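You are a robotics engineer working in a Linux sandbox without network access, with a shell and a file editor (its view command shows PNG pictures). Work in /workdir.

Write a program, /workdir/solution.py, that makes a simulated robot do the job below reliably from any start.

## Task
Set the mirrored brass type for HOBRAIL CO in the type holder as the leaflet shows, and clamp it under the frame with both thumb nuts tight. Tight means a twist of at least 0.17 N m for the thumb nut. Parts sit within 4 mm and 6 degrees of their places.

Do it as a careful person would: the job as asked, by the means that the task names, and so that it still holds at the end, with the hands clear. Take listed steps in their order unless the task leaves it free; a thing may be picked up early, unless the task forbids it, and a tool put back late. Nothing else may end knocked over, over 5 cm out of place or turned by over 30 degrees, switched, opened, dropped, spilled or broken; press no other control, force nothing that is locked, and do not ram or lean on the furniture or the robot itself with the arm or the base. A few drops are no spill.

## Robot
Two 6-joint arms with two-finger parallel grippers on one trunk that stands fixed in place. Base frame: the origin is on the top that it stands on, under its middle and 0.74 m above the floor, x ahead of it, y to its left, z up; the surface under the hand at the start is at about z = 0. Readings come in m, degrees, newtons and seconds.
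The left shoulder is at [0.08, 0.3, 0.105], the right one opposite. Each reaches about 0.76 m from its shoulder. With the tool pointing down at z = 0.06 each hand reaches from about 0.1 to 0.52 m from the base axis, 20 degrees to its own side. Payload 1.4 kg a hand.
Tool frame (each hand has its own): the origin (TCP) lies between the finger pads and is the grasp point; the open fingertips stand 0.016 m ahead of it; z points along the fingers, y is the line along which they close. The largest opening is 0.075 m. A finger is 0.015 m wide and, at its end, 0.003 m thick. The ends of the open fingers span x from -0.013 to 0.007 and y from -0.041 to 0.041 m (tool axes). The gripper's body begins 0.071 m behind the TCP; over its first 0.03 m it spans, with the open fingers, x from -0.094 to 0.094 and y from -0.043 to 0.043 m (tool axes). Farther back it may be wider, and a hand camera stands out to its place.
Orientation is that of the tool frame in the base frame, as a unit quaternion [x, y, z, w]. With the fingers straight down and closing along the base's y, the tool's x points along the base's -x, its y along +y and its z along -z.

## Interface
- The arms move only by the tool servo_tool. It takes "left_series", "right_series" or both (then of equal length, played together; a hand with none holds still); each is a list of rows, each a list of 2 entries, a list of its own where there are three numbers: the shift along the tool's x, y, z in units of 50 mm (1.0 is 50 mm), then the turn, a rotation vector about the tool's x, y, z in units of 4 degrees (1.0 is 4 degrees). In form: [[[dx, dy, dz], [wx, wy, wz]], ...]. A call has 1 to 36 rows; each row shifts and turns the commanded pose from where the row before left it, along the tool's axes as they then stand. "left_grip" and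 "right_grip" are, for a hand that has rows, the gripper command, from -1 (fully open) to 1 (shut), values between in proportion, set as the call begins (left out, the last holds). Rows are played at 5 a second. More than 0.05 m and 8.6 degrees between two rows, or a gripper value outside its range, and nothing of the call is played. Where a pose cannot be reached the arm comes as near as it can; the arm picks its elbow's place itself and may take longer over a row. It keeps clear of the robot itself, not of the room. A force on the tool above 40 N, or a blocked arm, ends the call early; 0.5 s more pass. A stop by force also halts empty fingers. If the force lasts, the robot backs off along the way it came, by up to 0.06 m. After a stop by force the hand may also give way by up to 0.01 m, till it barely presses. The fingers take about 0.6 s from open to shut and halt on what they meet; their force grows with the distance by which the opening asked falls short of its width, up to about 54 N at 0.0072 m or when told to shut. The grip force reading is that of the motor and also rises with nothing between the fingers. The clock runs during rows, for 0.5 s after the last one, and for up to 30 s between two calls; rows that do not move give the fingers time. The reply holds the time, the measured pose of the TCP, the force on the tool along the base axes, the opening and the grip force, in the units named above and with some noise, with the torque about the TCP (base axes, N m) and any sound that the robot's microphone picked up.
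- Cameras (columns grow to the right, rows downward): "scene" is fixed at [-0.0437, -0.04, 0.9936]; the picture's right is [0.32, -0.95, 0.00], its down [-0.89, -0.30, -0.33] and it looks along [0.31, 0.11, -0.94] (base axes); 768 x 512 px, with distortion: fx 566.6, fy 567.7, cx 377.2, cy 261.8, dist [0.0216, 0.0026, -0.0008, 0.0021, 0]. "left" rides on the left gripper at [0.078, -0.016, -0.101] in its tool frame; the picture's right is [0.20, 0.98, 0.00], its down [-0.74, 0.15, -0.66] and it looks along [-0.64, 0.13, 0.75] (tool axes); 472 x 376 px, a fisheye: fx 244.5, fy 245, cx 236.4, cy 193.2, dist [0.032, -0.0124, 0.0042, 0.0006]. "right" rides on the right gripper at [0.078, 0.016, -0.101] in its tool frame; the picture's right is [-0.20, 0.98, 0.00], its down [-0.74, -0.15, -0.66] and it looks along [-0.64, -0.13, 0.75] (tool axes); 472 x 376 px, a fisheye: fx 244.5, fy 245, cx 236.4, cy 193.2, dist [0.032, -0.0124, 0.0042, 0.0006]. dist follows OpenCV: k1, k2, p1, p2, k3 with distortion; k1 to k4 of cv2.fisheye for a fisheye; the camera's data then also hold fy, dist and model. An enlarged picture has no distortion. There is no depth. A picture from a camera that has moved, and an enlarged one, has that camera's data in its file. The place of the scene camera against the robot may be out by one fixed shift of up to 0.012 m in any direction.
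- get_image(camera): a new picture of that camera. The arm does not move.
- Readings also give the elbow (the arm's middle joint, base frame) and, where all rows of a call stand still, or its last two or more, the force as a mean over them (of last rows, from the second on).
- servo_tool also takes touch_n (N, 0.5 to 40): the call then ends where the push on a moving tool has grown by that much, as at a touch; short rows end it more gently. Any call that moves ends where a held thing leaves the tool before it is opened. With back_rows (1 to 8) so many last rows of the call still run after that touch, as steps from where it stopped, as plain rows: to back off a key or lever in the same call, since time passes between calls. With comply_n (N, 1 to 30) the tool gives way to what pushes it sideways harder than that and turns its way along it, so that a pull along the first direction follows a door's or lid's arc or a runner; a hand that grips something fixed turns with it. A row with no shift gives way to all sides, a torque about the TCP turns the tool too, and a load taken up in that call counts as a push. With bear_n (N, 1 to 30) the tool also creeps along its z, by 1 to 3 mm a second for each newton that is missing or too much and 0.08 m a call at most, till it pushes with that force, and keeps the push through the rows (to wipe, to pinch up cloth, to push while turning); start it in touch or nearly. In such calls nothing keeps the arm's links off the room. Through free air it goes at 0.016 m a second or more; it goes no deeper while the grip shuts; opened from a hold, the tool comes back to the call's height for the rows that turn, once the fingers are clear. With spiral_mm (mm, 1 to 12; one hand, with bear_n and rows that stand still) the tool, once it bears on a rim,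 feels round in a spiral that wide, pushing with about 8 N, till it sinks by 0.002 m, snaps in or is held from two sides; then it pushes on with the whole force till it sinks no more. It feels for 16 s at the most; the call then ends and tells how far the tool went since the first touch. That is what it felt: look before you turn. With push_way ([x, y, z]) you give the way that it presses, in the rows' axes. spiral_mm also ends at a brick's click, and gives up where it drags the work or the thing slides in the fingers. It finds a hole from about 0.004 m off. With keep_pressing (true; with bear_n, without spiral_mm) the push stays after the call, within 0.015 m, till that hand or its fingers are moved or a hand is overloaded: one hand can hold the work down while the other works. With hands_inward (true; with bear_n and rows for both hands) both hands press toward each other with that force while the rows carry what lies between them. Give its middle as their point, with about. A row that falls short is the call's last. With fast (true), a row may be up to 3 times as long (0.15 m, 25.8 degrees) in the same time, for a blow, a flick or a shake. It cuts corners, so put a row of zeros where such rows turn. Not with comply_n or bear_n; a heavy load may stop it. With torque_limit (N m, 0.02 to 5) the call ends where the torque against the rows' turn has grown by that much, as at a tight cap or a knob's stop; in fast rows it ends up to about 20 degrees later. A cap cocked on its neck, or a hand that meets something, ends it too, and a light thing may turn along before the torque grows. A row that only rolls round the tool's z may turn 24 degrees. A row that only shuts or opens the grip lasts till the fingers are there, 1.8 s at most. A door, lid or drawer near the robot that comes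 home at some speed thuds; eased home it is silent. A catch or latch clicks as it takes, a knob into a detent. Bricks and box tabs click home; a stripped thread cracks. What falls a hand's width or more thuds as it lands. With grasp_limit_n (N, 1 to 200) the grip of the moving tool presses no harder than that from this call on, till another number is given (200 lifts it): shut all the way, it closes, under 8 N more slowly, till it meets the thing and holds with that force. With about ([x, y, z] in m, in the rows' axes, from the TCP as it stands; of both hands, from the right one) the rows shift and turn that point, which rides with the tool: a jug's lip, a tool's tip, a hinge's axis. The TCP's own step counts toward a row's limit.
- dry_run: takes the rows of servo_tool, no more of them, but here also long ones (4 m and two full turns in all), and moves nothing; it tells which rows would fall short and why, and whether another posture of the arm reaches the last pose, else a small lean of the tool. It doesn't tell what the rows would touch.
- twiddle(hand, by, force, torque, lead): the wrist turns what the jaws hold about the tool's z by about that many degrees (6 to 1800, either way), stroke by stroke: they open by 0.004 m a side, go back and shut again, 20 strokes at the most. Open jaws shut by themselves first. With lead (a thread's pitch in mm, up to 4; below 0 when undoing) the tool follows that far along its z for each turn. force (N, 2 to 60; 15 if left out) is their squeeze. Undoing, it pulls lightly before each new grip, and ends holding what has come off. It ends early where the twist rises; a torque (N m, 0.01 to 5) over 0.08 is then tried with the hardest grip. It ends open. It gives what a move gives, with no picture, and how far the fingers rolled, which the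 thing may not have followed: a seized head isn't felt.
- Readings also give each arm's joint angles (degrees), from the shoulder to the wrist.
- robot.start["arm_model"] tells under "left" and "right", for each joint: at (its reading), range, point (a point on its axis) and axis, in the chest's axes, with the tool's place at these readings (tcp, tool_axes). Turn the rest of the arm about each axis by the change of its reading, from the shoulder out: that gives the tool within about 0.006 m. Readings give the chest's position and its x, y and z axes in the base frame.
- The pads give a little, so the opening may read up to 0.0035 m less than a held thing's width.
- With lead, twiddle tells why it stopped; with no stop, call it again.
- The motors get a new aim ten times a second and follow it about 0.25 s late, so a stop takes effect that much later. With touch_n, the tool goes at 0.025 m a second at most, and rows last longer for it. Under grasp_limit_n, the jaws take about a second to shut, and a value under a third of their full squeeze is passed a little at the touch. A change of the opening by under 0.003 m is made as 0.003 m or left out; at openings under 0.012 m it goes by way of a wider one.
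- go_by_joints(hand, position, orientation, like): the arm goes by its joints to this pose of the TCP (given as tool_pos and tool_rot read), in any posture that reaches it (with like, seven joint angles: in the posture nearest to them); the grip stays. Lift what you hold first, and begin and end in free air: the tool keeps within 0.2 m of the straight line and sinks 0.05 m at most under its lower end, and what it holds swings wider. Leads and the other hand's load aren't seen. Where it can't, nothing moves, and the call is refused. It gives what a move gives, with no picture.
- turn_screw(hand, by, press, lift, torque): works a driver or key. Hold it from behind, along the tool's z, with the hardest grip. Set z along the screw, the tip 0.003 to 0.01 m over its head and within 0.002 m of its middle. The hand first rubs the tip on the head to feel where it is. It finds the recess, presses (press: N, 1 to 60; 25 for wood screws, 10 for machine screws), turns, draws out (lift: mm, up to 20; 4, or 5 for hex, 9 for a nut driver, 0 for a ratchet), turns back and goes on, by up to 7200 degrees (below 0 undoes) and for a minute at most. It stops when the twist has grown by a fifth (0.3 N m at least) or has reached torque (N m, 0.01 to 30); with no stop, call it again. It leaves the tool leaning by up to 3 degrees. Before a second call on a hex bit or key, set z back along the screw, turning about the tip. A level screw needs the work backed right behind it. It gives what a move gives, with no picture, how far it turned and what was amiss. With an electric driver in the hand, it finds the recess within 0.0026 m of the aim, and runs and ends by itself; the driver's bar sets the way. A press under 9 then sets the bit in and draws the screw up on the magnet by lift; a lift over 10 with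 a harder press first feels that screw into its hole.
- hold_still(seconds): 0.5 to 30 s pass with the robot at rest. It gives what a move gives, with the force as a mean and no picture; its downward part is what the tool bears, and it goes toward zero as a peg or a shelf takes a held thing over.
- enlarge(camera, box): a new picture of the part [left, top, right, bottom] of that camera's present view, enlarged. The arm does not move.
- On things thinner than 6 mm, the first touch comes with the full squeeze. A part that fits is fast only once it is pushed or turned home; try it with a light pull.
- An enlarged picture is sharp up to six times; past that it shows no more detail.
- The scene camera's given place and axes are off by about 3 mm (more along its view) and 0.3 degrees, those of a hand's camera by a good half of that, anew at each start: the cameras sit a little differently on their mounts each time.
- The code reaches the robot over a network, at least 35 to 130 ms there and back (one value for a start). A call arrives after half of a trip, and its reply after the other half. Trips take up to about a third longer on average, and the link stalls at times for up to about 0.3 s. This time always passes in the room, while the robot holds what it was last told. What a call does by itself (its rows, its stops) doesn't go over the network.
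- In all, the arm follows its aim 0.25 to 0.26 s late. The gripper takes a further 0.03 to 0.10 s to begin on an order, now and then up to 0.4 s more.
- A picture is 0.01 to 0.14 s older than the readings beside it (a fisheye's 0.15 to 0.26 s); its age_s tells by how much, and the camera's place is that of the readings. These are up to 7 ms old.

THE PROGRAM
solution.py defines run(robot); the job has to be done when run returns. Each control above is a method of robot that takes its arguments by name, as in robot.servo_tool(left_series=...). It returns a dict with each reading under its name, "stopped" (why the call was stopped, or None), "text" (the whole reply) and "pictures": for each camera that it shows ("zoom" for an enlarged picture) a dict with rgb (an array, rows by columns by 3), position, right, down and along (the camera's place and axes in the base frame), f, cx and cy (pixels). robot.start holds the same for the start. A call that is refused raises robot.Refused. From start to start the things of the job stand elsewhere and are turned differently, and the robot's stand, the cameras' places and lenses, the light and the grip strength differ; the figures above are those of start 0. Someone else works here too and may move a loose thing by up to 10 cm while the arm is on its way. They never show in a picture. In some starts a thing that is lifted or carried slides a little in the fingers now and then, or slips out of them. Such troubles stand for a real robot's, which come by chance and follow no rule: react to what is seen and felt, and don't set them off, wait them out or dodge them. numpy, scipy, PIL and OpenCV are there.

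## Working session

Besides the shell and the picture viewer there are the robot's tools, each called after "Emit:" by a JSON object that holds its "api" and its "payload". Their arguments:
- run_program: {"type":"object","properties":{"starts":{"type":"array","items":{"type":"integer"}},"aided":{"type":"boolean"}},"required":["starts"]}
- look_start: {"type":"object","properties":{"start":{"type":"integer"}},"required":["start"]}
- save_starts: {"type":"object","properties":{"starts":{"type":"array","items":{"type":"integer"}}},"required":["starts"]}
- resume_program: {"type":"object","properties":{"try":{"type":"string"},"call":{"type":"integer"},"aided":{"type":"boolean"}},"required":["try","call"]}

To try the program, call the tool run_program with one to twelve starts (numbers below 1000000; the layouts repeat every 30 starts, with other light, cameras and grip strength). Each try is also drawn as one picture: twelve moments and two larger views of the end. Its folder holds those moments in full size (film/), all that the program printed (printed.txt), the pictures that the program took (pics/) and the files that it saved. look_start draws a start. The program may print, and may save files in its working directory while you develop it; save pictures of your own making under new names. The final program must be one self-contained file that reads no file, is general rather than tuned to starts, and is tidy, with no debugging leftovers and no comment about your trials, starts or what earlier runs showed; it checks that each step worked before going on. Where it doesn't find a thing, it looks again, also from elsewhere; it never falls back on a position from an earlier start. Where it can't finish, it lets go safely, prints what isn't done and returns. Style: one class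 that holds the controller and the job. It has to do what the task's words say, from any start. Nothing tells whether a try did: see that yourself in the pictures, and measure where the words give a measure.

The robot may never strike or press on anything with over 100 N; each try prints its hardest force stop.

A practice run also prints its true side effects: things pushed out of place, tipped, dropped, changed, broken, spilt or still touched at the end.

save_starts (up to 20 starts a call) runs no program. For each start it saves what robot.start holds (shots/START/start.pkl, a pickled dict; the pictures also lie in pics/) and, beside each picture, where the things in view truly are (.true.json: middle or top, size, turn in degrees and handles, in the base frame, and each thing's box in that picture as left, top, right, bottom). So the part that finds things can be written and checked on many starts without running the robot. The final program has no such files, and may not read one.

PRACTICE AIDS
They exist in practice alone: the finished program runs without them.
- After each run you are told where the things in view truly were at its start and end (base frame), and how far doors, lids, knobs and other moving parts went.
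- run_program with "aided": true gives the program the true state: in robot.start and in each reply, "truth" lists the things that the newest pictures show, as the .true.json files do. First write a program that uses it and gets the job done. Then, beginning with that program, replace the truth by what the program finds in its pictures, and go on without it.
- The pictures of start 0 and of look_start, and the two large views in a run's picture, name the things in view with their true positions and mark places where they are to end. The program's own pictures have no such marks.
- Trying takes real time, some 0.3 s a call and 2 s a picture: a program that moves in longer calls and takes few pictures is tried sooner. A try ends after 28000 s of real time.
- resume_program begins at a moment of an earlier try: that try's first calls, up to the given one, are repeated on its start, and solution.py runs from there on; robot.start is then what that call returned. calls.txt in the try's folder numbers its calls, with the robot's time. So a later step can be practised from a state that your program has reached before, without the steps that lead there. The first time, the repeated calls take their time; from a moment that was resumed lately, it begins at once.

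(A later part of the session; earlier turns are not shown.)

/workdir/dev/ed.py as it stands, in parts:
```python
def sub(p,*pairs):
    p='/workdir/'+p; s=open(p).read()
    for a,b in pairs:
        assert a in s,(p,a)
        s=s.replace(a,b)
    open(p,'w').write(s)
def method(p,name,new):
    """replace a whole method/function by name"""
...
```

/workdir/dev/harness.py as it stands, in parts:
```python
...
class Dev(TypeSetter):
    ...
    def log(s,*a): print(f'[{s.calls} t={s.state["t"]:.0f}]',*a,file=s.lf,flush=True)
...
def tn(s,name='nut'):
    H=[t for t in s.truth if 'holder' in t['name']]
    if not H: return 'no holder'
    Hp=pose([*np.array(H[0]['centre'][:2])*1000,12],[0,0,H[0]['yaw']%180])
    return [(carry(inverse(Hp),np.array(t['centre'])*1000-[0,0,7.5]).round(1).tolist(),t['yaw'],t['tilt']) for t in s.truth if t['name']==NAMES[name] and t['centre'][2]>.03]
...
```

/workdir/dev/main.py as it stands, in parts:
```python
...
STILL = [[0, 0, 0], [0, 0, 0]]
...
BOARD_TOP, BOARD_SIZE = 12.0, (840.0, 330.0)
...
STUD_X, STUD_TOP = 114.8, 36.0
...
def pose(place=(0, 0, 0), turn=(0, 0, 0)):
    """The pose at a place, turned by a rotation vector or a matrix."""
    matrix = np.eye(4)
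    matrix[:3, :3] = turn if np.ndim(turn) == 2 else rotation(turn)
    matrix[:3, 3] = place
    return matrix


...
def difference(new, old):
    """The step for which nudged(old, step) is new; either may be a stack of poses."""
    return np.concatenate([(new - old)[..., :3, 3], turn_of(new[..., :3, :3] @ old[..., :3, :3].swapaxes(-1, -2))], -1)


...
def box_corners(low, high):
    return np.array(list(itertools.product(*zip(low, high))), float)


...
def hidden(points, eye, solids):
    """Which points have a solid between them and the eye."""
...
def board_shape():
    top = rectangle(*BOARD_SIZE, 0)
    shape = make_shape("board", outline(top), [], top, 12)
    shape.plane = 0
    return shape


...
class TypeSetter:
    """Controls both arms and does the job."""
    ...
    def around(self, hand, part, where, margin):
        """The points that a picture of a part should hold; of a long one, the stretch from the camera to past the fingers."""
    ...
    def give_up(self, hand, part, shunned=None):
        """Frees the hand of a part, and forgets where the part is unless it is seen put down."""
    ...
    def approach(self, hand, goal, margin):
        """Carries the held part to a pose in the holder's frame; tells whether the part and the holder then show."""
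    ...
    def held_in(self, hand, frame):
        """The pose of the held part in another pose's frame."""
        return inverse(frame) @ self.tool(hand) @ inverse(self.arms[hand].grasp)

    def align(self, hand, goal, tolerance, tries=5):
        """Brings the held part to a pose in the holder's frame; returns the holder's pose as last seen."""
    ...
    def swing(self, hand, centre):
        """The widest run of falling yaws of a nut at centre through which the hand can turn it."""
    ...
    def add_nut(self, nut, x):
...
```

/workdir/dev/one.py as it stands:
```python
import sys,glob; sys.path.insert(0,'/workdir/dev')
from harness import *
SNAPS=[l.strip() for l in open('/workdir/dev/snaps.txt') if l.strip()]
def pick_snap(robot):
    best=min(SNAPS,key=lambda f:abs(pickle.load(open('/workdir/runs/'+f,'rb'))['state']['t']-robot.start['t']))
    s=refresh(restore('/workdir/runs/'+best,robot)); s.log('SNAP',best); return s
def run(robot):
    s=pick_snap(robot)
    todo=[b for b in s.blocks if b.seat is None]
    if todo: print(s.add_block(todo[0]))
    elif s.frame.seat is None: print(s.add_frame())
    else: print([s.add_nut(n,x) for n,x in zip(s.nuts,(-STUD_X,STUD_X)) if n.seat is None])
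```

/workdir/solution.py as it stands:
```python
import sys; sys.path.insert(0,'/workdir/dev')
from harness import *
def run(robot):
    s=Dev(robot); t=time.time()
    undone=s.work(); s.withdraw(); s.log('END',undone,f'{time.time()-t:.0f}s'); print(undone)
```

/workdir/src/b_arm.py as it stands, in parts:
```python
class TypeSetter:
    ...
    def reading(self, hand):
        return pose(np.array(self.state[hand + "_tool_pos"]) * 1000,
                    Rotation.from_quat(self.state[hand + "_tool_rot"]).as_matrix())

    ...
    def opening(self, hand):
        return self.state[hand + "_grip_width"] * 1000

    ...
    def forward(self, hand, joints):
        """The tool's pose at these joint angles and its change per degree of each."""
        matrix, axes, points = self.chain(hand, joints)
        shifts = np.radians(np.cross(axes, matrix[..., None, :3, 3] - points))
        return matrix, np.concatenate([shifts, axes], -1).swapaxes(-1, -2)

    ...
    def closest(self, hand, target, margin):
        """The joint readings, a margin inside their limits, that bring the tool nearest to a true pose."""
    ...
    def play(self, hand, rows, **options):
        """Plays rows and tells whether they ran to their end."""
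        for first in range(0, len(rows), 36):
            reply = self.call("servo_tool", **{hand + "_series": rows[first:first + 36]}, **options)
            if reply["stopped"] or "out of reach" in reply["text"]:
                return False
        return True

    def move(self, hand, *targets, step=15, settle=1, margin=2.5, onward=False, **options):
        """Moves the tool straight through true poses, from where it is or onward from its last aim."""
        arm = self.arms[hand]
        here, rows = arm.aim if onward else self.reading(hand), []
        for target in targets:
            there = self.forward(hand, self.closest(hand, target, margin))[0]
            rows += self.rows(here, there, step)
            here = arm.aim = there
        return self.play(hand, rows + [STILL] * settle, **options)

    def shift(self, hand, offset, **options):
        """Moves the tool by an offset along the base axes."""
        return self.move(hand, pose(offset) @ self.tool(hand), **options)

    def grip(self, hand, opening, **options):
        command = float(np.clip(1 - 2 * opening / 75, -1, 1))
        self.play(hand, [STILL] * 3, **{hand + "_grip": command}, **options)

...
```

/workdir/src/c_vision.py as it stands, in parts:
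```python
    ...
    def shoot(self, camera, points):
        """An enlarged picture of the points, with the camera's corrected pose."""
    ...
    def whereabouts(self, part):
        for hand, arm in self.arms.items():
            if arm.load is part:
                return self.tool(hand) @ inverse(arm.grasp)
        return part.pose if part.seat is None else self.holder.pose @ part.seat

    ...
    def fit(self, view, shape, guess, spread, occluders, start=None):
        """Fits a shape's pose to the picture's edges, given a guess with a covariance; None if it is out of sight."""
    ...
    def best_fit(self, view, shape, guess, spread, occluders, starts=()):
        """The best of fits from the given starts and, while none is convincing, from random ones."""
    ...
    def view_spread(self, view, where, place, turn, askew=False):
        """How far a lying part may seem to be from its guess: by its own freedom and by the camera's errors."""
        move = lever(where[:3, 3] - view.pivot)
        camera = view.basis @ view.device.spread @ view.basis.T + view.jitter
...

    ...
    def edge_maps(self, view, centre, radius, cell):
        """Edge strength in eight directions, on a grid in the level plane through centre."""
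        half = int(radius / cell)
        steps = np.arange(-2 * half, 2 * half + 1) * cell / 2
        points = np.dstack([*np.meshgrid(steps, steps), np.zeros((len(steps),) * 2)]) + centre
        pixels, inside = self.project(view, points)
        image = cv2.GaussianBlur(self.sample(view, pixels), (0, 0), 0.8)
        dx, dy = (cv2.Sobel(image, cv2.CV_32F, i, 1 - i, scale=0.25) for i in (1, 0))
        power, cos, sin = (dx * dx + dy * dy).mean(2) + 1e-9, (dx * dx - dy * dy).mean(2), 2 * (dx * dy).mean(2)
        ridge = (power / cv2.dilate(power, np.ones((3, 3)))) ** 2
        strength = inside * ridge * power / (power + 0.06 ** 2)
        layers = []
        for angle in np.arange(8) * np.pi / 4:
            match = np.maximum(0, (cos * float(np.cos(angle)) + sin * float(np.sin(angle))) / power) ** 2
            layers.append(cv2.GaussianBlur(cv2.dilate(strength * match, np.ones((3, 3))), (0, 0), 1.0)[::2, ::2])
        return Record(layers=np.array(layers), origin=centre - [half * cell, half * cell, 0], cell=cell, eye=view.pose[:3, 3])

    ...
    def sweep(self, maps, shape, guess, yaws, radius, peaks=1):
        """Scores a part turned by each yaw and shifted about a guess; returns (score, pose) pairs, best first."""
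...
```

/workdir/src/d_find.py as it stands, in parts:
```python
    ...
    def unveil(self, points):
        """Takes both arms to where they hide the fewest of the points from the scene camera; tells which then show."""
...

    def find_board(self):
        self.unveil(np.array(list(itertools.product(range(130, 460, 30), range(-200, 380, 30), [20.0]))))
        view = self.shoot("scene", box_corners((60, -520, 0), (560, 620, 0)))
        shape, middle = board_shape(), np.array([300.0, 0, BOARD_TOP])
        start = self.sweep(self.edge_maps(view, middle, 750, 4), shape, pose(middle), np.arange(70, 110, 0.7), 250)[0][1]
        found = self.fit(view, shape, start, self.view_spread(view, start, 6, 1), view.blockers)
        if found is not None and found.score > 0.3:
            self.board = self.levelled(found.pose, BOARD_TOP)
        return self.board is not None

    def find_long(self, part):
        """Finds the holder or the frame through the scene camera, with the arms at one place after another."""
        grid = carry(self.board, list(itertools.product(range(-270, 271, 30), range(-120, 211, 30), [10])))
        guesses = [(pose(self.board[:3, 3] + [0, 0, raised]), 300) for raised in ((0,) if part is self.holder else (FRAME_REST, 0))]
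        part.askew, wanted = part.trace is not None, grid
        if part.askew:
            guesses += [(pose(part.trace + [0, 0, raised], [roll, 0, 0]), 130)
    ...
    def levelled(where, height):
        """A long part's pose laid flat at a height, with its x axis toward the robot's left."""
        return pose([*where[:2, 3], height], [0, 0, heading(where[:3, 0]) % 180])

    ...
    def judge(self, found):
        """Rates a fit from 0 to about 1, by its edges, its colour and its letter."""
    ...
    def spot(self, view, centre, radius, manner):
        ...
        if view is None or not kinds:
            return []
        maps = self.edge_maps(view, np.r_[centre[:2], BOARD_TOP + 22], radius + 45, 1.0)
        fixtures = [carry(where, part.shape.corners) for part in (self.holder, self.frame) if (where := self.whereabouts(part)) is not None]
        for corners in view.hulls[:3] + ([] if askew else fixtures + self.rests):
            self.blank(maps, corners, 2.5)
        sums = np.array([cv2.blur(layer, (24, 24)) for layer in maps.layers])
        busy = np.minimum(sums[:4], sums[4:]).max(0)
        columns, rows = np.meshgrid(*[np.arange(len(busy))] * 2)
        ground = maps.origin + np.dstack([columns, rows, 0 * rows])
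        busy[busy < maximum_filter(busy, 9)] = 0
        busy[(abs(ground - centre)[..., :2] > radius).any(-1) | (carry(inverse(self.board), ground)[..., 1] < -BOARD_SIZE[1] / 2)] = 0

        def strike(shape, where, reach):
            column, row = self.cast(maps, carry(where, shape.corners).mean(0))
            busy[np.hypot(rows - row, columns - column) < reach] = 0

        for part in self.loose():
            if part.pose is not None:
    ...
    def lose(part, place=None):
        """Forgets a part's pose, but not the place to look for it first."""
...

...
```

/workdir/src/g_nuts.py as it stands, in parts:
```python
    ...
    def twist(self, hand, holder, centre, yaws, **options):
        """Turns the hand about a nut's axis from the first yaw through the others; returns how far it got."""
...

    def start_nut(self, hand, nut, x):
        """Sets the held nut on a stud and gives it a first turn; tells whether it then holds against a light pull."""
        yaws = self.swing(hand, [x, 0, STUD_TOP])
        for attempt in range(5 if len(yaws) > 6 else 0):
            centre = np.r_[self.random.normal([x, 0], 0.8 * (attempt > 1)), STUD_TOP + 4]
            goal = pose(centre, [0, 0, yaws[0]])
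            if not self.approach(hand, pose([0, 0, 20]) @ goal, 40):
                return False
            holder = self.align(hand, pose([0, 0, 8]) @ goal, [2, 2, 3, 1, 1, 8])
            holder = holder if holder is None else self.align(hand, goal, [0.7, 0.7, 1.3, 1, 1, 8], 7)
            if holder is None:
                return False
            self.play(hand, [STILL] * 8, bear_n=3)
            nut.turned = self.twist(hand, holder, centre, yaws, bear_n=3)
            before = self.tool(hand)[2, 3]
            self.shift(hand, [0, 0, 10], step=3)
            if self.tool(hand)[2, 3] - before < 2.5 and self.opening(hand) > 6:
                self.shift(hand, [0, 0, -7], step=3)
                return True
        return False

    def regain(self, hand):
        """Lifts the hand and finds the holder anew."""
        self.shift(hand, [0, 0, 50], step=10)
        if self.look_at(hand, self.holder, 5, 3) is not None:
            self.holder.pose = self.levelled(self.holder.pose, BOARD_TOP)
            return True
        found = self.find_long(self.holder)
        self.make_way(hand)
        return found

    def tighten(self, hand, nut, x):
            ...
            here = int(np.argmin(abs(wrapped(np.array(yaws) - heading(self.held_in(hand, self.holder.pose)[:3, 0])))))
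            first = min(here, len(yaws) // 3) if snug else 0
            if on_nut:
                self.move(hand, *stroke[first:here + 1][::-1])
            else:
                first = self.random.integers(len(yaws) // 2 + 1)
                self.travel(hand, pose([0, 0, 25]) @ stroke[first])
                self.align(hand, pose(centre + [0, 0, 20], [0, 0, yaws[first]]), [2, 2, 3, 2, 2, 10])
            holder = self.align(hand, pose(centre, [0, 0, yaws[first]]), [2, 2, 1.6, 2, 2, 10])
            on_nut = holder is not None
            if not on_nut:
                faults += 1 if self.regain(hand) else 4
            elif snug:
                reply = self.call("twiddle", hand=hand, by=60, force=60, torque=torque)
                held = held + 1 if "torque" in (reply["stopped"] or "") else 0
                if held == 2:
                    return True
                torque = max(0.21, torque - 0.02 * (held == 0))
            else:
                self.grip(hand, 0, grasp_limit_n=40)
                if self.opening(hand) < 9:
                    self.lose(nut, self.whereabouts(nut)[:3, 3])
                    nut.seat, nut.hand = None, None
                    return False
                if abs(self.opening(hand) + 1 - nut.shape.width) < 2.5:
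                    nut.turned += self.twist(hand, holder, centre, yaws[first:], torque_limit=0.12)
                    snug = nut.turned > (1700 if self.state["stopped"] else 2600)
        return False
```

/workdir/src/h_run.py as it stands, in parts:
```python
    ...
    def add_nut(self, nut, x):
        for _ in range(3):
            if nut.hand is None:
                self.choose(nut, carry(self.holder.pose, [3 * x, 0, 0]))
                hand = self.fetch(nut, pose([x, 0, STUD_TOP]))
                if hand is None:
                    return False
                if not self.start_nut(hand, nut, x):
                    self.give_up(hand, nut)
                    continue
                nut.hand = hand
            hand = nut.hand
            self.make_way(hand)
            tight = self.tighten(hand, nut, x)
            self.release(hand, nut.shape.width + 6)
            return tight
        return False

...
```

```bash
cd /workdir && cat src/e_plan.py
```

```text
    # ---- Planning ----

    def efforts(self, hand, targets, openings, obstacles):
        """How awkward each tool pose is among the obstacles; infinite where it can't be taken."""
        slacks = np.minimum(self.solve(hand, targets)[1], self.solve(hand, pose([0, 0, 42]) @ targets)[1] + 3)
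        result = np.full(len(targets), np.inf)
        for i in np.flatnonzero(slacks >= 5):
            points = carry(targets[i], hand_points(openings[i]))
            low = points[points[:, 2] < max(60, points[:, 2].min() + 1)]
            ground = low[:, 2] - BOARD_TOP * (self.off_board(low) < 3)
            doubt = 0.05 * np.maximum(0, np.linalg.norm(low - targets[i, :3, 3], axis=1) - 30)
            room = min(clearance(points, self.walls).min() - 5, (np.minimum(clearance(low, obstacles), ground + 1) - doubt).min())
            if room >= 2:
                lean = np.degrees(np.arccos(min(1, -targets[i, 2, 2])))
                misses = sum(np.linalg.norm(difference(targets[i], miss)) < 14 for miss in self.arms[hand].misses)
                result[i] = (lean / 25) ** 2 + 6 / slacks[i] + 2 / room + misses ** 3
        return result

    @staticmethod
    def eased(part, where, grasp):
        """Where to let go of a part that is to lie at a pose: a hand that would lean far lets it fall the last degrees."""
        tool = where @ grasp
        lean = np.degrees(np.arctan2(tool[2, 0], -tool[2, 2]))
        tilted = nudged(where, np.r_[0, 0, 0, -tool[:3, 1] * np.sign(lean) * np.clip(abs(lean) - 30, 0, 15)])
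        before, after = carry(where, part.shape.corners), carry(tilted, part.shape.corners)
        return pose([*(before - after).mean(0)[:2], before[:, 2].min() - after[:, 2].min()]) @ tilted

    def holds(self, part, where, purpose="take"):
        """The effort of each (hand, grasp number) that can take a part at a pose, lay it there or set it in the holder."""
        targets = where @ np.array([grasp.pose for grasp in part.shape.grasps])
        numbers = np.flatnonzero((targets[:, 2, 2] < -0.58) & (abs(targets[:, 2, 1]) < 0.16))
        grasps = {number: part.shape.grasps[number] for number in numbers if part.shape.grasps[number].final or purpose != "set"}
        if not grasps:
            return {}
        targets = np.array([(self.eased(part, where, grasp.pose) if purpose == "lay" else where) @ grasp.pose
                            for grasp in grasps.values()])
        openings = [grasp.width + 14 for grasp in grasps.values()]
        obstacles = [planes for planes in self.obstacles(part) if purpose != "set" and clearance(where[None, :3, 3], [planes])[0] < 170]
        return {(hand, number): effort for hand in HANDS
                for number, effort in zip(grasps, self.efforts(hand, targets, openings, obstacles)) if effort < np.inf}

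    def reaches(self, points):
        """The distances of points from the two arms' bases."""
        return np.array([np.linalg.norm(points[:, :2] - arm.points[0, :2], axis=1) for arm in self.arms.values()])

    def free_spots(self, part, shunned=None):
        """A few clear places on the board, well away from a shunned point: near each arm and between the two."""
        grid = carry(self.board, list(itertools.product(range(-390, 391, 15), range(-100, 136, 15), [0])))
        room, reach = clearance(grid + [0, 0, 9], self.obstacles(part) + [solid(rest) for rest in self.rests]), self.reaches(grid)
        crowding = 8 * np.maximum(0, 55 - room) + 1e4 * (room < 30)
        if shunned is not None:
            crowding += 1e4 * (np.linalg.norm(grid - shunned, axis=1) < 190)
        spots = []
        for strain in (abs(reach - 270).max(0), abs(reach - 270).max(0), abs(reach[0] - 260), abs(reach[1] - 260)):
            spots.append(grid[np.argmin(strain + crowding)])
            crowding = crowding + 1e4 * (np.linalg.norm(grid - spots[-1], axis=1) < 60)
        return spots

    def plan(self, part, seat):
        """The first move on the easiest way to a seat: its hand, its grasp and where to put the part down, if at all."""
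        goals = self.holds(part, self.holder.pose @ seat, "set")
        twins = [part.pose @ pose(turn=[0, 0, yaw]) for yaw in range(0, 360, part.shape.period or 30)]
        starts = [(where, self.holds(part, where)) for where in twins]

        def link(first, second):
            return min(((first[key] + second[key], key) for key in first if key in second), default=(np.inf, None))

        def best_of(stops):
            moves = [(cost + effort, key, where, stop) for stop, efforts, cost in stops for where, here in starts
                     for effort, key in [link(here, efforts)]]
            return min(moves, key=lambda move: move[0])

        best = best_of([(None, goals, 0)])
        for rests in (part.shape.rests[:1], part.shape.rests) if part.shape.small else ():
            if best[0] < (3.5 if len(rests) == 1 else np.inf):
                break
            stops = [pose(spot, [0, 0, yaw]) @ rest for spot in self.free_spots(part) for rest in rests for yaw in range(0, 360, 30)]
            takes, lays = ([self.holds(part, stop, purpose) for stop in stops] for purpose in ("take", "lay"))
            remaining = dict(goals)
            for _ in range(4):
                costs = [2 + link(efforts, remaining)[0] for efforts in takes]
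                for efforts, cost in zip(lays, costs):
                    remaining.update({key: effort + cost for key, effort in efforts.items() if effort + cost < remaining.get(key, np.inf)})
            best = min(best, best_of(list(zip(stops, lays, costs))), key=lambda move: move[0])
        cost, key, where, stop = best
        if cost > 30:
            return None
        part.pose = where
        return Record(hand=key[0], grasp=part.shape.grasps[key[1]], stop=stop)

    # ---- Picking and carrying ----

    def around(self, hand, part, where, margin):
        """The points that a picture of a part should hold; of a long one, the stretch from the camera to past the fingers."""
        if part.shape.small:
            return carry(where, box_corners(part.shape.corners.min(0) - margin, part.shape.corners.max(0) + margin))
        tool = self.tool(hand)
        eye, tip = carry(tool, [self.arms[hand].mount[:3, 3], TIP])
        ahead = rotation([0, 0, heading(-tool[:3, 0])])
        ends = np.array([eye - ahead[:, 0] * 15, tip + ahead[:, 0] * (margin + 35)])
        ends[:, 2] = where[2, 3] + part.shape.plane
        return np.vstack([ends + ahead[:, 1] * side for side in (-36, 36)])

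    def look_at(self, hand, part, place, turn):
        """The pose of a lying part as this hand's camera sees it now; None if it is not where it was."""
        view = self.shoot(hand, self.around(hand, part, part.pose, 20))
        found = view and self.locate(view, part, part.pose, place, turn)
        if not found or found.share < 0.25 or found.strain > 7 or self.judge(found) < (0.56 if part.shape.small else 0.45):
            return None
        seen = self.absorb(found)
        part.pose = self.settled(part, seen)
        return seen

    def settled(self, part, seen):
        """The pose in which a part seen so must lie on the floor under it."""
        if part.askew:
            corners = carry(seen, part.shape.corners)
            return pose([0, 0, max(0, min(self.floors(corners.mean(0))) - corners[:, 2].min())]) @ seen
        rest = max(part.shape.rests, key=lambda rest: rest[2, :3] @ seen[2, :3])
        if part.shape.period == 0:
            seen = seen @ pose(turn=[0, 0, (heading(seen[2]) - heading(rest[2])) * (abs(rest[2, 2]) < 0.5)])
        middle = carry(seen, part.shape.corners).mean(0)
        floor = min(self.floors(middle), key=lambda floor: abs(floor + rest[2, 3] - seen[2, 3]))
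        flat = pose([0, 0, floor + part.raised], [0, 0, heading((seen @ inverse(rest))[:3, 0])]) @ rest
        flat[:2, 3] += (middle - carry(flat, part.shape.corners).mean(0))[:2]
        return flat

    def close_on(self, hand, part, grasp):
        """Shuts the fingers round a part, aiming by the hand's camera on the way down; returns the grasp as last seen."""
        self.make_way(hand)
        self.grip(hand, grasp.width + 14)
        self.travel(hand, pose([0, 0, 45]) @ part.pose @ grasp.pose)
        for height, place, turn in ((18, 4, 4), (1, 2, 2)):
            for _ in range(3):
                seen = self.look_at(hand, part, place, turn)
                if seen is None:
                    return None
                target = pose([0, 0, height]) @ seen @ grasp.pose
                if height > 1 or np.linalg.norm(difference(target, self.tool(hand))[:2]) < 2.5:
                    break
                self.move(hand, pose([0, 0, 17]) @ target)
            self.move(hand, target, step=8)
        for attempt in range(5):
            seen = self.look_at(hand, part, 2, 2)
            if seen is None or attempt == 4 or (abs(difference(seen @ grasp.pose, self.tool(hand))[:3]) < [1.3, 1.3, 1]).all():
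                break
            self.move(hand, seen @ grasp.pose)
        actual = inverse(part.pose if seen is None else seen) @ self.tool(hand)
        self.grip(hand, 0, grasp_limit_n=30 if part.shape.small else 200)
        self.play(hand, [STILL] * 2)
        return actual

    def pick(self, hand, part, grasp, lift=45):
        """Takes a part and lifts it; tells whether it is held."""
        arm, actual = self.arms[hand], self.close_on(hand, part, grasp)
        if actual is not None and self.opening(hand) < 6:
            self.phantoms.append(carry(part.pose, part.shape.corners).mean(0))
        if actual is None or abs(self.opening(hand) + 0.6 - grasp.width) > 2:
            return False
        arm.load, arm.grasp, part.raised, part.askew = part, self.squared(actual, grasp), 0.0, False
        self.shift(hand, [0, 0, lift], step=10)
        return self.check_load(hand)

    @staticmethod
    def squared(actual, grasp):
        """The grasp once the closing pads have centred the part and turned it flat against them."""
        error = difference(inverse(actual), inverse(grasp.pose))
        return inverse(nudged(inverse(grasp.pose), error * [1, 0, 1, 0, 1, 0]))

    def check_load(self, hand, view=None):
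        """Measures how the held part sits in the fingers, in a given picture only if it has slid; tells whether it is there."""
        arm, tool = self.arms[hand], self.tool(hand)
        part, guess, given = arm.load, tool @ inverse(arm.grasp), view is not None
        if self.opening(hand) < 6:
            return False
        view = view or self.shoot(hand, self.around(hand, part, guess, 12))
        occluders = view.blockers + self.obstacles(part)

        def freedom(slide, tilt):
            return spread_along(tool, [slide, 0.8, slide, 0.5, tilt, 0.5])

        near = self.fit(view, part.shape, guess, freedom(0.6, 1) if given else freedom(1.5, 3), occluders)
        if given and (near is None or near.score > 0.72):
            return True
        starts = [pose([0, 0, -drop]) @ guess for drop in (0, 4, 8, 12)]
        far = self.best_fit(view, part.shape, guess, freedom(4, 8), occluders, starts[:4 if near is None or near.score < 0.8 else 1])
        if far and far.score > max(0.5, near.score + (0.12 if given else 0.02) if near else 0):
            arm.grasp = inverse(far.pose) @ tool
        elif near and near.score > 0.5 and not given:
            arm.grasp = inverse(near.pose) @ tool
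        elif not given:
            return False
        return True

    def release(self, hand, width):
        """Opens the fingers a little and lifts them clear."""
        self.grip(hand, width + 9)
        self.arms[hand].load = None
        self.shift(hand, [0, 0, 40], step=10)

    def put_down(self, hand, where):
        """Sets the held part down at a free place and looks how it then lies."""
        arm = self.arms[hand]
        part, width = arm.load, self.opening(hand)
        self.travel(hand, pose([0, 0, 40]) @ self.eased(part, where, arm.grasp) @ arm.grasp)
        if self.check_load(hand) or self.opening(hand) > 6:
            target = self.eased(part, where, arm.grasp) @ arm.grasp
            self.move(hand, pose([0, 0, 7]) @ target, step=10)
            self.move(hand, pose([0, 0, -3]) @ target, step=3)
        part.pose = self.settled(part, self.tool(hand) @ inverse(arm.grasp))
        self.release(hand, width)
        if part.shape.small:
            self.lose(part)
            self.take_stock(hand, part.trace, 25)
        elif self.look_at(hand, part, 3, 2) is None:
            self.find_long(part)

    def give_up(self, hand, part, shunned=None):
        """Frees the hand of a part, and forgets where the part is unless it is seen put down."""
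        arm = self.arms[hand]
        if arm.load is not part or self.opening(hand) < 6:
            self.lose(part, self.tool(hand)[:3, 3])
            self.release(hand, part.shape.width + 5)
            return
        held = self.tool(hand) @ inverse(arm.grasp)
        ways = [resting(part.shape.corners, turn_of(where)) for where in (self.settled(part, held), held)]
        if part is self.frame:
            places = [self.frame_home @ pose(turn=[0, 0, yaw - heading(held[:3, 0])]) for yaw in (0, 180)]
            part.raised = self.frame_home[2, 3] - BOARD_TOP
        else:
            places = [pose(spot, [0, 0, yaw]) for spot in self.free_spots(part, shunned) for yaw in range(0, 360, 30)]
        stops = [place @ way for way in ways for place in places]
        targets = np.array([self.eased(part, stop, arm.grasp) @ arm.grasp for stop in stops])
        efforts = self.efforts(hand, targets, [round(self.opening(hand)) + 14] * len(stops), self.obstacles(part))
        self.put_down(hand, stops[int(np.argmin(efforts + np.repeat([0, 9], len(places))))])

    # ---- Cramped parts ----

    def rough_grasp(self, part):
        """The easiest hand and grasp that get the fingers round a part, or a bar of the frame, square to its faces or not."""
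        bars = [box_corners((-8, side * WINDOW_SIZE[1] / 2, 0), (8, side * FRAME_SIZE[1] / 2, FRAME_SIZE[2])) for side in (-1, 1)]
        handles, depth = ([part.shape.corners], 9) if part.shape.small else (bars, 13)
        grasps, faults = [], []
        for handle, lean, yaw, roll, short in itertools.product(handles, (0, 14, 26, 35, 43), range(0, 360, 15), range(0, 360, 15), (0, 5)):
            slant = pointing_down([0, 0, 0], heading(part.pose[:3, 0]) + yaw, lean) @ pose(turn=[0, 0, roll])
            if abs(slant[2, 1]) < 0.4 and (lean or not yaw) and (part.shape.small or abs(slant[:3, 1] @ part.pose[:3, 0]) < 0.08):
                corners = carry(part.pose, handle)
                floor, top, width = corners[:, 2].min(), corners[:, 2].max(), round(np.ptp(corners @ slant[:3, 1]))
                drop = abs(slant[2, 1]) * (width / 2 + 10) + abs(slant[2, 0]) * 6
                tip = np.r_[corners.mean(0)[:2] - short * slant[:2, 2], max(floor + 2 + drop, top - depth)]
                if tip[2] < top - 4:
                    grasps.append(Record(pose=inverse(part.pose) @ pose(tip) @ slant @ pose(-TIP), width=width))
                    faults.append(8 * abs(slant[2, 1]) + short / 4 + width / 8)
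        targets, openings = part.pose @ np.array([grasp.pose for grasp in grasps]), [grasp.width + 14 for grasp in grasps]
        costs = np.array([self.efforts(hand, targets, openings, self.obstacles(part)) + faults for hand in HANDS])
        arm, number = np.unravel_index(costs.argmin(), costs.shape)
        return (HANDS[arm], grasps[number]) if costs.min() < 100 else None

    def draw_out(self, part):
        """Takes a part out of a cramped place and sets it down at a free one; tells whether a hand could try."""
        choice = self.rough_grasp(part)
        if choice is None:
            return False
        hand, grasp = choice
        arm = self.arms[hand]
        arm.misses.append(part.pose @ grasp.pose)
        actual = self.close_on(hand, part, grasp)
        if actual is not None and self.opening(hand) > 8:
            arm.load, arm.grasp, part.raised, part.askew = part, actual, 0.0, False
            self.shift(hand, [0, 0, 45], step=10)
        self.give_up(hand, part)
        return True

    def tracks(self, part):
        """Straight ways for a fingertip that pushes a part toward more room, best first."""
        corners, obstacles = carry(part.pose, part.shape.corners), self.obstacles(part) + self.walls
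        middle, tracks = np.r_[corners.mean(0)[:2], corners[:, 2].min() + 6], []
        for bearing, length in itertools.product(range(0, 360, 15), (40, 70, 100)):
            steps = np.r_[-25, np.linspace(0, length, length // 15 + 1), length + 16]
            track = middle + np.outer(steps, rotation([0, 0, bearing])[:, 0])
            edge = self.off_board(track[1:]) * (1 if middle[2] < BOARD_TOP else -1)
            room = np.minimum(clearance(track[1:] + [0, 0, 3], obstacles), edge)
            crowding = max(0, 180 - self.reaches(track[-1:]).min()) + 2 * max(0, 35 - room[-1])
            if room.min() > min(17, room[0] - 1.5):
                tracks.append((crowding + 0.2 * length + 10 * self.random.random(), track[:-1]))
        return [track for _, track in sorted(tracks, key=lambda entry: entry[0])]

    def sweep_for(self, part):
        """A hand and the tool poses through which it can push a part toward more room; None if there are none."""
        slants = np.array([pointing_down([0, 0, 0], yaw, lean) @ pose(turn=[0, 0, roll]) @ pose(-TIP) for lean in (0, 20, 36, 45, 54)
                           for yaw in range(0, 360 if lean else 1, 15) for roll in range(0, 360, 15)])
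        for track, hand in itertools.product(self.tracks(part), self.nearer_first(part.pose[:3, 3])):
            # The tool swings along with the arm, so that it keeps its lean toward the arm's base.
            frames = np.array([pose(point, [0, 0, heading(point - self.arms[hand].points[0])]) for point in track])
            options, costs = slants, np.zeros(len(slants))
            for number, frame in enumerate(frames):
                if len(options):
                    among = self.obstacles(part) if number else self.obstacles()
                    costs = np.maximum(costs, self.efforts(hand, frame @ options, [6] * len(options), among))
                    options, costs = options[costs < 12], costs[costs < 12]
            if len(options):
                return hand, frames @ options[np.argmin(costs)]
        return None

    def rake(self, part):
        """Pushes a part that no grasp can take some way with the fingertips; tells whether a hand could try."""
        sweep = self.sweep_for(part)
        if sweep is None:
            return False
        (hand, way), before = sweep, part.pose
        self.arms[hand].misses.append(way[0])
        self.make_way(hand)
        self.grip(hand, 40)
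        self.travel(hand, pose([0, 0, 42]) @ way[0])
        seen = self.look_at(hand, part, 4, 4)
        way = way if seen is None else pose((seen - before)[:3, 3]) @ way
        self.grip(hand, 6)
        self.move(hand, pose([0, 0, 20]) @ way[0], step=6)
        self.move(hand, *way, step=4)
        self.shift(hand, [0, 0, 42], step=10)
        self.lose(part, carry(way[-1], TIP))
        return True

    def make_room(self, part):
        """Takes the loose parts around a cramped one to free places; tells whether there were any."""
        moved = False
        for other in self.loose():
            if other is not part and other.pose is not None and np.linalg.norm((other.pose - part.pose)[:2, 3]) < 150:
                takes = self.holds(other, other.pose)
                if takes:
                    hand, number = min(takes, key=takes.get)
                    self.pick(hand, other, other.shape.grasps[number])
                    self.give_up(hand, other, part.pose[:3, 3])
                    moved = True
        return moved

    # ---- Fetching ----

    def fetch(self, part, seat):
        """Gets a part into a hand that can take it to its seat, by way of free places if need be; returns that hand."""
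        for _ in range(25):
            if part.pose is None and not (self.search(part) if part.shape.small else self.find_long(part)):
                return None
            move = self.plan(part, seat)
            if move is None:
                if not (self.make_room(part) or self.draw_out(part) or part.shape.small and self.rake(part)):
                    self.lose(part)
                    self.phantoms.append(part.trace)
                continue
            target, askew = part.pose @ move.grasp.pose, part.askew
            if not self.pick(move.hand, part, move.grasp):
                self.arms[move.hand].misses.append(target)
                self.give_up(move.hand, part)
            elif askew and part is self.frame:
                # Only from its rests does the frame come level into the fingers.
                self.give_up(move.hand, part)
            elif move.stop is None:
                return move.hand
            else:
                self.put_down(move.hand, move.stop)
        return None
```

```bash
cd /workdir && rm -rf dev/src_bak5 && cp -r src dev/src_bak5 && python3 - <<'E'
import sys; sys.path.insert(0,'dev')
from ed import *
method('src/b_arm.py','move','''    def move(self, hand, *targets, step=15, settle=1, margin=2.5, onward=False, **options):
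        """Moves the tool straight through true poses, from where it is or onward from its last aim."""
        arm = self.arms[hand]
        here, way, rows = arm.aim if onward else self.reading(hand), [self.joints(hand)], []
        for target in targets:
            joints = self.closest(hand, target, margin)
            # A long roll is taken in stages, since the short way round may lead into the wrist's stop.
            way += list(np.linspace(way[-1], joints, int(abs(joints - way[-1])[5] / 120) + 2)[1:])
        for joints in way[1:]:
            arm.aim = self.forward(hand, joints)[0]
            rows += self.rows(here, arm.aim, step)
            here = arm.aim
        return self.play(hand, rows + [STILL] * settle, **options)
''')
method('src/d_find.py','find_board','''    def find_board(self):
        """Finds the board in scene pictures that between them show all of the bench."""
        shape, middle, views, layers = board_shape(), np.array([300.0, 0, BOARD_TOP]), [], 0
        unseen = np.array(list(itertools.product(range(130, 520, 30), range(-450, 550, 30), [BOARD_TOP])))
        while len(views) < 3 and len(unseen) > 8:
            unseen = unseen[~self.unveil(unseen)]
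            views.append(self.shoot("scene", box_corners((60, -520, 0), (560, 620, 0))))
            maps = self.edge_maps(views[-1], middle, 750, 4)
            maps.layers = layers = np.maximum(layers, maps.layers * ~hidden(maps.points, maps.eye, views[-1].blockers))
        start = self.sweep(maps, shape, pose(middle), np.arange(70, 110, 0.7), 250)[0][1]
        fits = [self.fit(view, shape, start, self.view_spread(view, start, 6, 1), view.blockers) for view in views]
        best = max((found for found in fits if found and found.score > 0.3), key=lambda found: found.score * found.share, default=None)
        if best is not None:
            self.board = self.levelled(best.pose, BOARD_TOP)
        return best is not None
''')
sub('src/c_vision.py',('''        return Record(layers=np.array(layers), origin=centre - [half * cell, half * cell, 0], cell=cell, eye=view.pose[:3, 3])''',
'''        return Record(layers=np.array(layers), points=points[::2, ::2], origin=points[0, 0], cell=cell, eye=view.pose[:3, 3])'''))
sub('src/d_find.py',('''        columns, rows = np.meshgrid(*[np.arange(len(busy))] * 2)
        ground = maps.origin + np.dstack([columns, rows, 0 * rows])
''','''        ground, (rows, columns) = maps.points, np.indices(busy.shape)
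'''))
sub('src/g_nuts.py',('''    def regain(self, hand):''','''    def on_stud(self, hand, nut, x):
        """Looks whether a nut that the fingers have lost is on its stud after all."""
        guess = self.holder.pose @ pose([x, 0, STUD_TOP - 3])
        view = self.shoot(hand, self.around(hand, nut, guess, 20))
        found = view and self.best_fit(view, nut.shape, guess, self.view_spread(view, guess, 2, 1, askew=True), view.blockers)
        return bool(found) and found.share > 0.5 and found.strain < 5 and found.pose[2, 2] > 0.98 and self.judge(found) > 0.7

    def regain(self, hand):'''),
('''                self.shift(hand, [0, 0, -7], step=3)
                return True
''','''                self.shift(hand, [0, 0, -7], step=3)
                nut.turned = turned
                return True
'''),
('''            nut.turned = self.twist(hand, holder, centre, yaws, bear_n=3)
''','''            turned = self.twist(hand, holder, centre, yaws, bear_n=3)
'''),
('''            holder = self.align(hand, pose(centre, [0, 0, yaws[first]]), [2, 2, 1.6, 2, 2, 10])
            on_nut = holder is not None
''','''            goal = pose(centre, [0, 0, yaws[first]])
            holder = self.align(hand, goal, [2, 2, 1.6, 2, 2, 10])
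            on_nut = holder is not None and (abs(difference(goal, self.held_in(hand, holder))) < [5, 5, 5, 8, 8, 30]).all()
'''),
('''                if self.opening(hand) < 9:
                    self.lose(nut, self.whereabouts(nut)[:3, 3])
                    nut.seat, nut.hand = None, None
                    return False
                if abs(self.opening(hand) + 1 - nut.shape.width) < 2.5:
                    nut.turned += self.twist(hand, holder, centre, yaws[first:], torque_limit=0.12)
                    snug = nut.turned > (1700 if self.state["stopped"] else 2600)
''','''                if abs(self.opening(hand) + 1 - nut.shape.width) < 2.5:
                    manner = {"torque_limit": 0.12} if nut.turned else {"bear_n": 3}
                    nut.turned += self.twist(hand, holder, centre, yaws[first:], **manner)
                    snug = nut.turned > (1700 if self.state["stopped"] else 2600)
                elif self.opening(hand) < 9:
                    self.grip(hand, nut.shape.width + 16)
                    self.regain(hand)
                    on_nut, faults = False, faults + 1
                    if not self.on_stud(hand, nut, x):
                        self.lose(nut, self.whereabouts(nut)[:3, 3])
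                        nut.seat, nut.hand, nut.turned = None, None, 0.0
                        return False
'''))
sub('src/h_run.py',('''                    self.give_up(hand, nut)
                    continue
''','''                    self.give_up(hand, nut)
                    if nut.pose is not None or not self.on_stud(hand, nut, x):
                        continue
'''))
E
dev/build.sh && python3 -c "import sys; sys.path.insert(0,'dev'); import main"; sed -n '/def tighten/,$p' src/g_nuts.py; ls runs/058_start39/snap*
```

```text
    def tighten(self, hand, nut, x):
        """Runs a started nut down stroke by stroke, then twists it until it has twice withstood the torque."""
        arm, snug, held, torque, faults = self.arms[hand], False, 0, 0.28, 0
        on_nut, arm.load, arm.grasp = arm.load is nut, None, nut.shape.grasps[0].pose
        for _ in range(50):
            nut.seat = pose([x, 0, max(FRAME_TOP, STUD_TOP - 0.5 - nut.turned / 360 * PITCH)])
            centre = nut.seat[:3, 3] + [0, 0, 1]
            self.grip(hand, nut.shape.width + 16)
            yaws = self.swing(hand, centre)
            if not yaws or faults > 6:
                return False
            stroke = [self.holder.pose @ pose(centre, [0, 0, yaw]) @ arm.grasp for yaw in yaws]
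            here = int(np.argmin(abs(wrapped(np.array(yaws) - heading(self.held_in(hand, self.holder.pose)[:3, 0])))))
            first = min(here, len(yaws) // 3) if snug else 0
            if on_nut:
                self.move(hand, *stroke[first:here + 1][::-1])
            else:
                first = self.random.integers(len(yaws) // 2 + 1)
                self.travel(hand, pose([0, 0, 25]) @ stroke[first])
                self.align(hand, pose(centre + [0, 0, 20], [0, 0, yaws[first]]), [2, 2, 3, 2, 2, 10])
            goal = pose(centre, [0, 0, yaws[first]])
            holder = self.align(hand, goal, [2, 2, 1.6, 2, 2, 10])
            on_nut = holder is not None and (abs(difference(goal, self.held_in(hand, holder))) < [5, 5, 5, 8, 8, 30]).all()
            if not on_nut:
                faults += 1 if self.regain(hand) else 4
            elif snug:
                reply = self.call("twiddle", hand=hand, by=60, force=60, torque=torque)
                held = held + 1 if "torque" in (reply["stopped"] or "") else 0
                if held == 2:
                    return True
                torque = max(0.21, torque - 0.02 * (held == 0))
            else:
                self.grip(hand, 0, grasp_limit_n=40)
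                if abs(self.opening(hand) + 1 - nut.shape.width) < 2.5:
                    manner = {"torque_limit": 0.12} if nut.turned else {"bear_n": 3}
                    nut.turned += self.twist(hand, holder, centre, yaws[first:], **manner)
                    snug = nut.turned > (1700 if self.state["stopped"] else 2600)
                elif self.opening(hand) < 9:
                    self.grip(hand, nut.shape.width + 16)
                    self.regain(hand)
                    on_nut, faults = False, faults + 1
                    if not self.on_stud(hand, nut, x):
                        self.lose(nut, self.whereabouts(nut)[:3, 3])
                        nut.seat, nut.hand, nut.turned = None, None, 0.0
                        return False
        return False
runs/058_start39/snap103.pkl
runs/058_start39/snap1121.pkl
runs/058_start39/snap137.pkl
runs/058_start39/snap186.pkl
runs/058_start39/snap235.pkl
runs/058_start39/snap276.pkl
runs/058_start39/snap319.pkl
runs/058_start39/snap364.pkl
runs/058_start39/snap424.pkl
runs/058_start39/snap461.pkl
runs/058_start39/snap499.pkl
runs/058_start39/snap540.pkl
runs/058_start39/snap574.pkl
runs/058_start39/snap704.pkl
runs/058_start39/snap873.pkl
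```

```bash
cd /workdir && echo 058_start39/snap704.pkl > dev/snaps.txt && cp dev/one.py solution.py
```

```text
(no output)
```

Emit:
{"api": "resume_program", "payload": {"try": "058_start39", "call": 704, "aided": true}}

```text
start 39: the program ran to its end; ended at 1383 s after 148 calls; force stops 0; side effects: none; picture: runs/059_start39/film.png
truly, at the start (base frame, m): type holder middle [0.238, 0.09, 0.03], turned 123.0 degrees; letter h block middle [0.211, -0.15, 0.024], turned -138.0 degrees; letter o block middle [0.327, 0.375, 0.024], turned -95.0 degrees; letter b block middle [0.428, -0.159, 0.024], turned -85.0 degrees; letter r block middle [0.35, 0.454, 0.024], turned 112.0 degrees; letter a block middle [0.256, 0.339, 0.024], turned -4.0 degrees; letter i block middle [0.45, 0.097, 0.024], turned -89.0 degrees; letter l block middle [0.453, -0.068, 0.024], turned 37.0 degrees; spacer block middle [0.191, 0.299, 0.024], turned 56.0 degrees; letter c block middle [0.332, -0.264, 0.024], turned -79.0 degrees; letter o block middle [0.412, 0.284, 0.024], turned 17.0 degrees; clamp frame middle [0.375, 0.094, 0.024], turned -90.0 degrees; thumb nut middle [0.371, 0.267, 0.02], turned -5.0 degrees; thumb nut middle [0.469, 0.021, 0.02], turned -81.0 degrees; type board middle [0.34, 0.094, 0.01], turned -90.0 degrees; blue t-shirt middle [0.282, -0.519, 0.032], its own corners (two of the hem, then the upper outer ends) [[0.361, -0.515, 0.001], [0.289, -0.523, 0.001], [0.233, -0.421, 0.001], [0.337, -0.596, 0.001]], the middle of its top edge [0.198, -0.497, 0.005], 20% lying open
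truly, at the end (base frame, m): type holder middle [0.239, 0.09, 0.03], turned 123.0 degrees; letter h block middle [0.281, 0.024, 0.036], turned 123.0 degrees; letter o block middle [0.198, 0.154, 0.036], turned 123.0 degrees; letter b block middle [0.261, 0.056, 0.036], turned -57.0 degrees; letter r block middle [0.252, 0.069, 0.036], turned -57.0 degrees; letter a block middle [0.241, 0.085, 0.036], turned -57.0 degrees; letter i block middle [0.232, 0.1, 0.036], turned -57.0 degrees; letter l block middle [0.225, 0.111, 0.036], turned -57.0 degrees; spacer block middle [0.218, 0.122, 0.036], turned -57.0 degrees; letter c block middle [0.209, 0.136, 0.036], turned -57.0 degrees; letter o block middle [0.271, 0.041, 0.036], turned -57.0 degrees; clamp frame middle [0.239, 0.09, 0.038], turned -57.0 degrees; thumb nut middle [0.176, 0.186, 0.049], turned -119.0 degrees; thumb nut middle [0.301, -0.007, 0.049], turned 142.0 degrees; blue t-shirt middle [0.282, -0.519, 0.032], its own corners (two of the hem, then the upper outer ends) [[0.361, -0.515, 0.001], [0.289, -0.523, 0.001], [0.233, -0.421, 0.001], [0.337, -0.596, 0.001]], the middle of its top edge [0.198, -0.497, 0.005], 20% lying open; type board middle [0.34, 0.094, 0.01], turned -90.0 degrees
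[True]
```

```bash
cd /workdir && grep -E "twist|NUT|REACH|STOP|REGAIN" runs/059_start39/dbg.txt | cut -c1-130; cat > dev/stud.py <<'E'
import sys,glob; sys.path.insert(0,'/workdir/dev')
from one import *
def run(robot):
    s=pick_snap(robot); nut=s.nuts[1]; x=STUD_X
    real=TypeSetter.on_stud
    def on_stud(self,h,n,x):
        self.keep=True; r=real(self,h,n,x); self.keep=False; self.log('ONSTUD',r,tn(self)); return r
    Dev.on_stud=on_stud
    # let go of the nut loosely on the stud's tip instead of starting it
    first=[True]; start=Dev.start_nut
    def start_nut(self,h,n,x):
        if not first[0]: return start(self,h,n,x)
        first[0]=False
        yaws=self.swing(h,[x,0,STUD_TOP]); goal=pose([x,0,STUD_TOP+4],[0,0,yaws[0]])
        self.approach(h,pose([0,0,20])@goal,40); self.log('bare',self.on_stud(h,n,x))
        self.align(h,pose([0,0,8])@goal,[2,2,3,1,1,8]); self.align(h,goal,[.7,.7,1.3,1,1,8],7)
        self.play(h,[STILL]*8,bear_n=1); self.grip(h,45); self.arms[h].load=None
        return False
    Dev.start_nut=start_nut
    print(s.add_nut(nut,x))
E
cp dev/stud.py solution.py
```

```text
[730 t=1107]   twist 127 {'bear_n': 3} [([114.3, -0.3, 35.5], 29.0, 0), ([-115.7, -0.0, 29.5], 142.0, 0)]
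[732 t=1110] NUT start True [([114.3, -0.3, 35.5], 28.0, 0), ([-115.7, -0.0, 29.5], 142.0, 0)]
[739 t=1127]   twist 247 {'torque_limit': 0.12} [([114.3, -0.3, 34.5], 143.0, 0), ([-115.7, -0.0, 29.5], 142.0, 0)]
[744 t=1146]   twist 247 {'torque_limit': 0.12} [([114.3, -0.3, 33.5], -102.0, 0), ([-115.7, -0.0, 29.5], 142.0, 0)]
[749 t=1165]   twist 247 {'torque_limit': 0.12} [([114.3, -0.3, 33.5], 11.0, 0), ([-115.7, -0.0, 29.5], 142.0, 0)]
[754 t=1184]   twist 247 {'torque_limit': 0.12} [([114.3, -0.3, 32.5], 123.0, 0), ([-115.7, -0.0, 29.5], 142.0, 0)]
[759 t=1203]   twist 247 {'torque_limit': 0.12} [([114.3, -0.3, 31.5], -124.0, 0), ([-115.7, -0.0, 29.5], 142.0, 0)]
[766 t=1223]   twist 246 {'torque_limit': 0.12} [([114.3, -0.3, 31.5], -7.0, 0), ([-115.7, -0.0, 29.5], 142.0, 0)]
[768 t=1228] REACH  as far as the arm can: row 11 (row 11: the arm would meet the robot's body; short by 0.002 m and 4.0 degrees)
[770 t=1229] REACH ed as far as the arm can: row 1 (row 1: the arm would meet the robot's body; short by 0.002 m and 8.0 degrees)
[772 t=1230] REACH ed as far as the arm can: row 1 (row 1: the arm would meet the robot's body; short by 0.002 m and 8.0 degrees)
[774 t=1232] REACH ed as far as the arm can: row 1 (row 1: the arm would meet the robot's body; short by 0.003 m and 8.0 degrees)
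[776 t=1233] REACH ed as far as the arm can: row 1 (row 1: the arm would meet the robot's body; short by 0.002 m and 8.0 degrees)
[785 t=1244] REGAIN True
[797 t=1268]   twist 157 {'torque_limit': 0.12} [([114.3, -0.3, 31.5], -78.0, 0), ([-115.7, -0.0, 29.5], 142.0, 0)]
[802 t=1287]   twist 247 {'torque_limit': 0.12} [([114.3, -0.3, 30.5], 33.0, 0), ([-115.7, -0.0, 29.5], 142.0, 0)]
[804 t=1292] REACH  as far as the arm can: row 11 (row 11: the arm would meet the robot's body; short by 0.002 m and 4.0 degrees)
[806 t=1293] REACH ed as far as the arm can: row 1 (row 1: the arm would meet the robot's body; short by 0.002 m and 8.0 degrees)
[808 t=1294] REACH ed as far as the arm can: row 1 (row 1: the arm would meet the robot's body; short by 0.002 m and 8.0 degrees)
[810 t=1296] REACH ed as far as the arm can: row 1 (row 1: the arm would meet the robot's body; short by 0.003 m and 8.0 degrees)
[812 t=1297] REACH ed as far as the arm can: row 1 (row 1: the arm would meet the robot's body; short by 0.003 m and 8.0 degrees)
[820 t=1305] REGAIN True
[830 t=1326]   twist 67 {'torque_limit': 0.12} [([114.8, 0.6, 30.5], 25.0, 0), ([-114.3, 0.3, 29.5], 142.0, 0)]
[837 t=1340]   twist 127 {'torque_limit': 0.12} [([114.8, 0.6, 29.5], -99.0, 0), ([-114.3, 0.3, 29.5], 142.0, 0)]
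[842 t=1350] STOP servo_tool stopped in row 3 (left hand): the torque grew by the amount asked; the commanded pose is now the meas
[842 t=1350]   twist 8 {'torque_limit': 0.12} [([114.8, 0.6, 29.5], -107.0, 0), ([-114.3, 0.3, 29.5], 142.0, 0)]
[846 t=1365] STOP twiddle the twist at the wrist rose to the torque asked for
[846 t=1365] NUT twiddle 0.28 ['fingers rolled: 0.0', 'strokes: 2'] [([114.8, 0.6, 29.5], -117.0, 0), ([-114.3, 0.3, 29.5], 142.0,
[850 t=1380] STOP twiddle the twist at the wrist rose to the torque asked for
[850 t=1380] NUT twiddle 0.28 ['fingers rolled: 0.0', 'strokes: 2'] [([114.8, 0.6, 29.5], -119.0, 0), ([-115.1, 0.8, 29.5], 142.0,
[852 t=1383] NUT True [([114.8, 0.6, 29.5], -119.0, 0), ([-115.1, 0.8, 29.5], 142.0, 0)]
```

Emit:
{"api": "resume_program", "payload": {"try": "058_start39", "call": 704, "aided": true}}

```text
start 39: the program ran to its end; ended at 1398 s after 158 calls; force stops 0; side effects: none; picture: runs/060_start39/film.png
truly, at the start (base frame, m): type holder middle [0.238, 0.09, 0.03], turned 123.0 degrees; letter h block middle [0.211, -0.15, 0.024], turned -138.0 degrees; letter o block middle [0.327, 0.375, 0.024], turned -95.0 degrees; letter b block middle [0.428, -0.159, 0.024], turned -85.0 degrees; letter r block middle [0.35, 0.454, 0.024], turned 112.0 degrees; letter a block middle [0.256, 0.339, 0.024], turned -4.0 degrees; letter i block middle [0.45, 0.097, 0.024], turned -89.0 degrees; letter l block middle [0.453, -0.068, 0.024], turned 37.0 degrees; spacer block middle [0.191, 0.299, 0.024], turned 56.0 degrees; letter c block middle [0.332, -0.264, 0.024], turned -79.0 degrees; letter o block middle [0.412, 0.284, 0.024], turned 17.0 degrees; clamp frame middle [0.375, 0.094, 0.024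], turned -90.0 degrees; thumb nut middle [0.371, 0.267, 0.02], turned -5.0 degrees; thumb nut middle [0.469, 0.021, 0.02], turned -81.0 degrees; type board middle [0.34, 0.094, 0.01], turned -90.0 degrees; blue t-shirt middle [0.282, -0.519, 0.032], its own corners (two of the hem, then the upper outer ends) [[0.361, -0.515, 0.001], [0.289, -0.523, 0.001], [0.233, -0.421, 0.001], [0.337, -0.596, 0.001]], the middle of its top edge [0.198, -0.497, 0.005], 20% lying open
truly, at the end (base frame, m): type holder middle [0.239, 0.09, 0.03], turned 123.0 degrees; letter h block middle [0.281, 0.025, 0.036], turned 123.0 degrees; letter o block middle [0.198, 0.154, 0.036], turned 123.0 degrees; letter b block middle [0.261, 0.056, 0.036], turned -57.0 degrees; letter r block middle [0.252, 0.069, 0.036], turned -57.0 degrees; letter a block middle [0.241, 0.086, 0.036], turned -57.0 degrees; letter i block middle [0.232, 0.1, 0.036], turned -57.0 degrees; letter l block middle [0.225, 0.111, 0.036], turned -57.0 degrees; spacer block middle [0.218, 0.123, 0.036], turned -57.0 degrees; letter c block middle [0.209, 0.136, 0.036], turned -58.0 degrees; letter o block middle [0.271, 0.041, 0.036], turned -57.0 degrees; clamp frame middle [0.239, 0.09, 0.038], turned -57.0 degrees; thumb nut middle [0.177, 0.186, 0.049], turned -129.0 degrees; thumb nut middle [0.301, -0.006, 0.049], turned 142.0 degrees; blue t-shirt middle [0.282, -0.519, 0.032], its own corners (two of the hem, then the upper outer ends) [[0.361, -0.515, 0.001], [0.289, -0.523, 0.001], [0.233, -0.421, 0.001], [0.337, -0.596, 0.001]], the middle of its top edge [0.198, -0.497, 0.005], 20% lying open; type board middle [0.34, 0.094, 0.01], turned -90.0 degrees
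True
```

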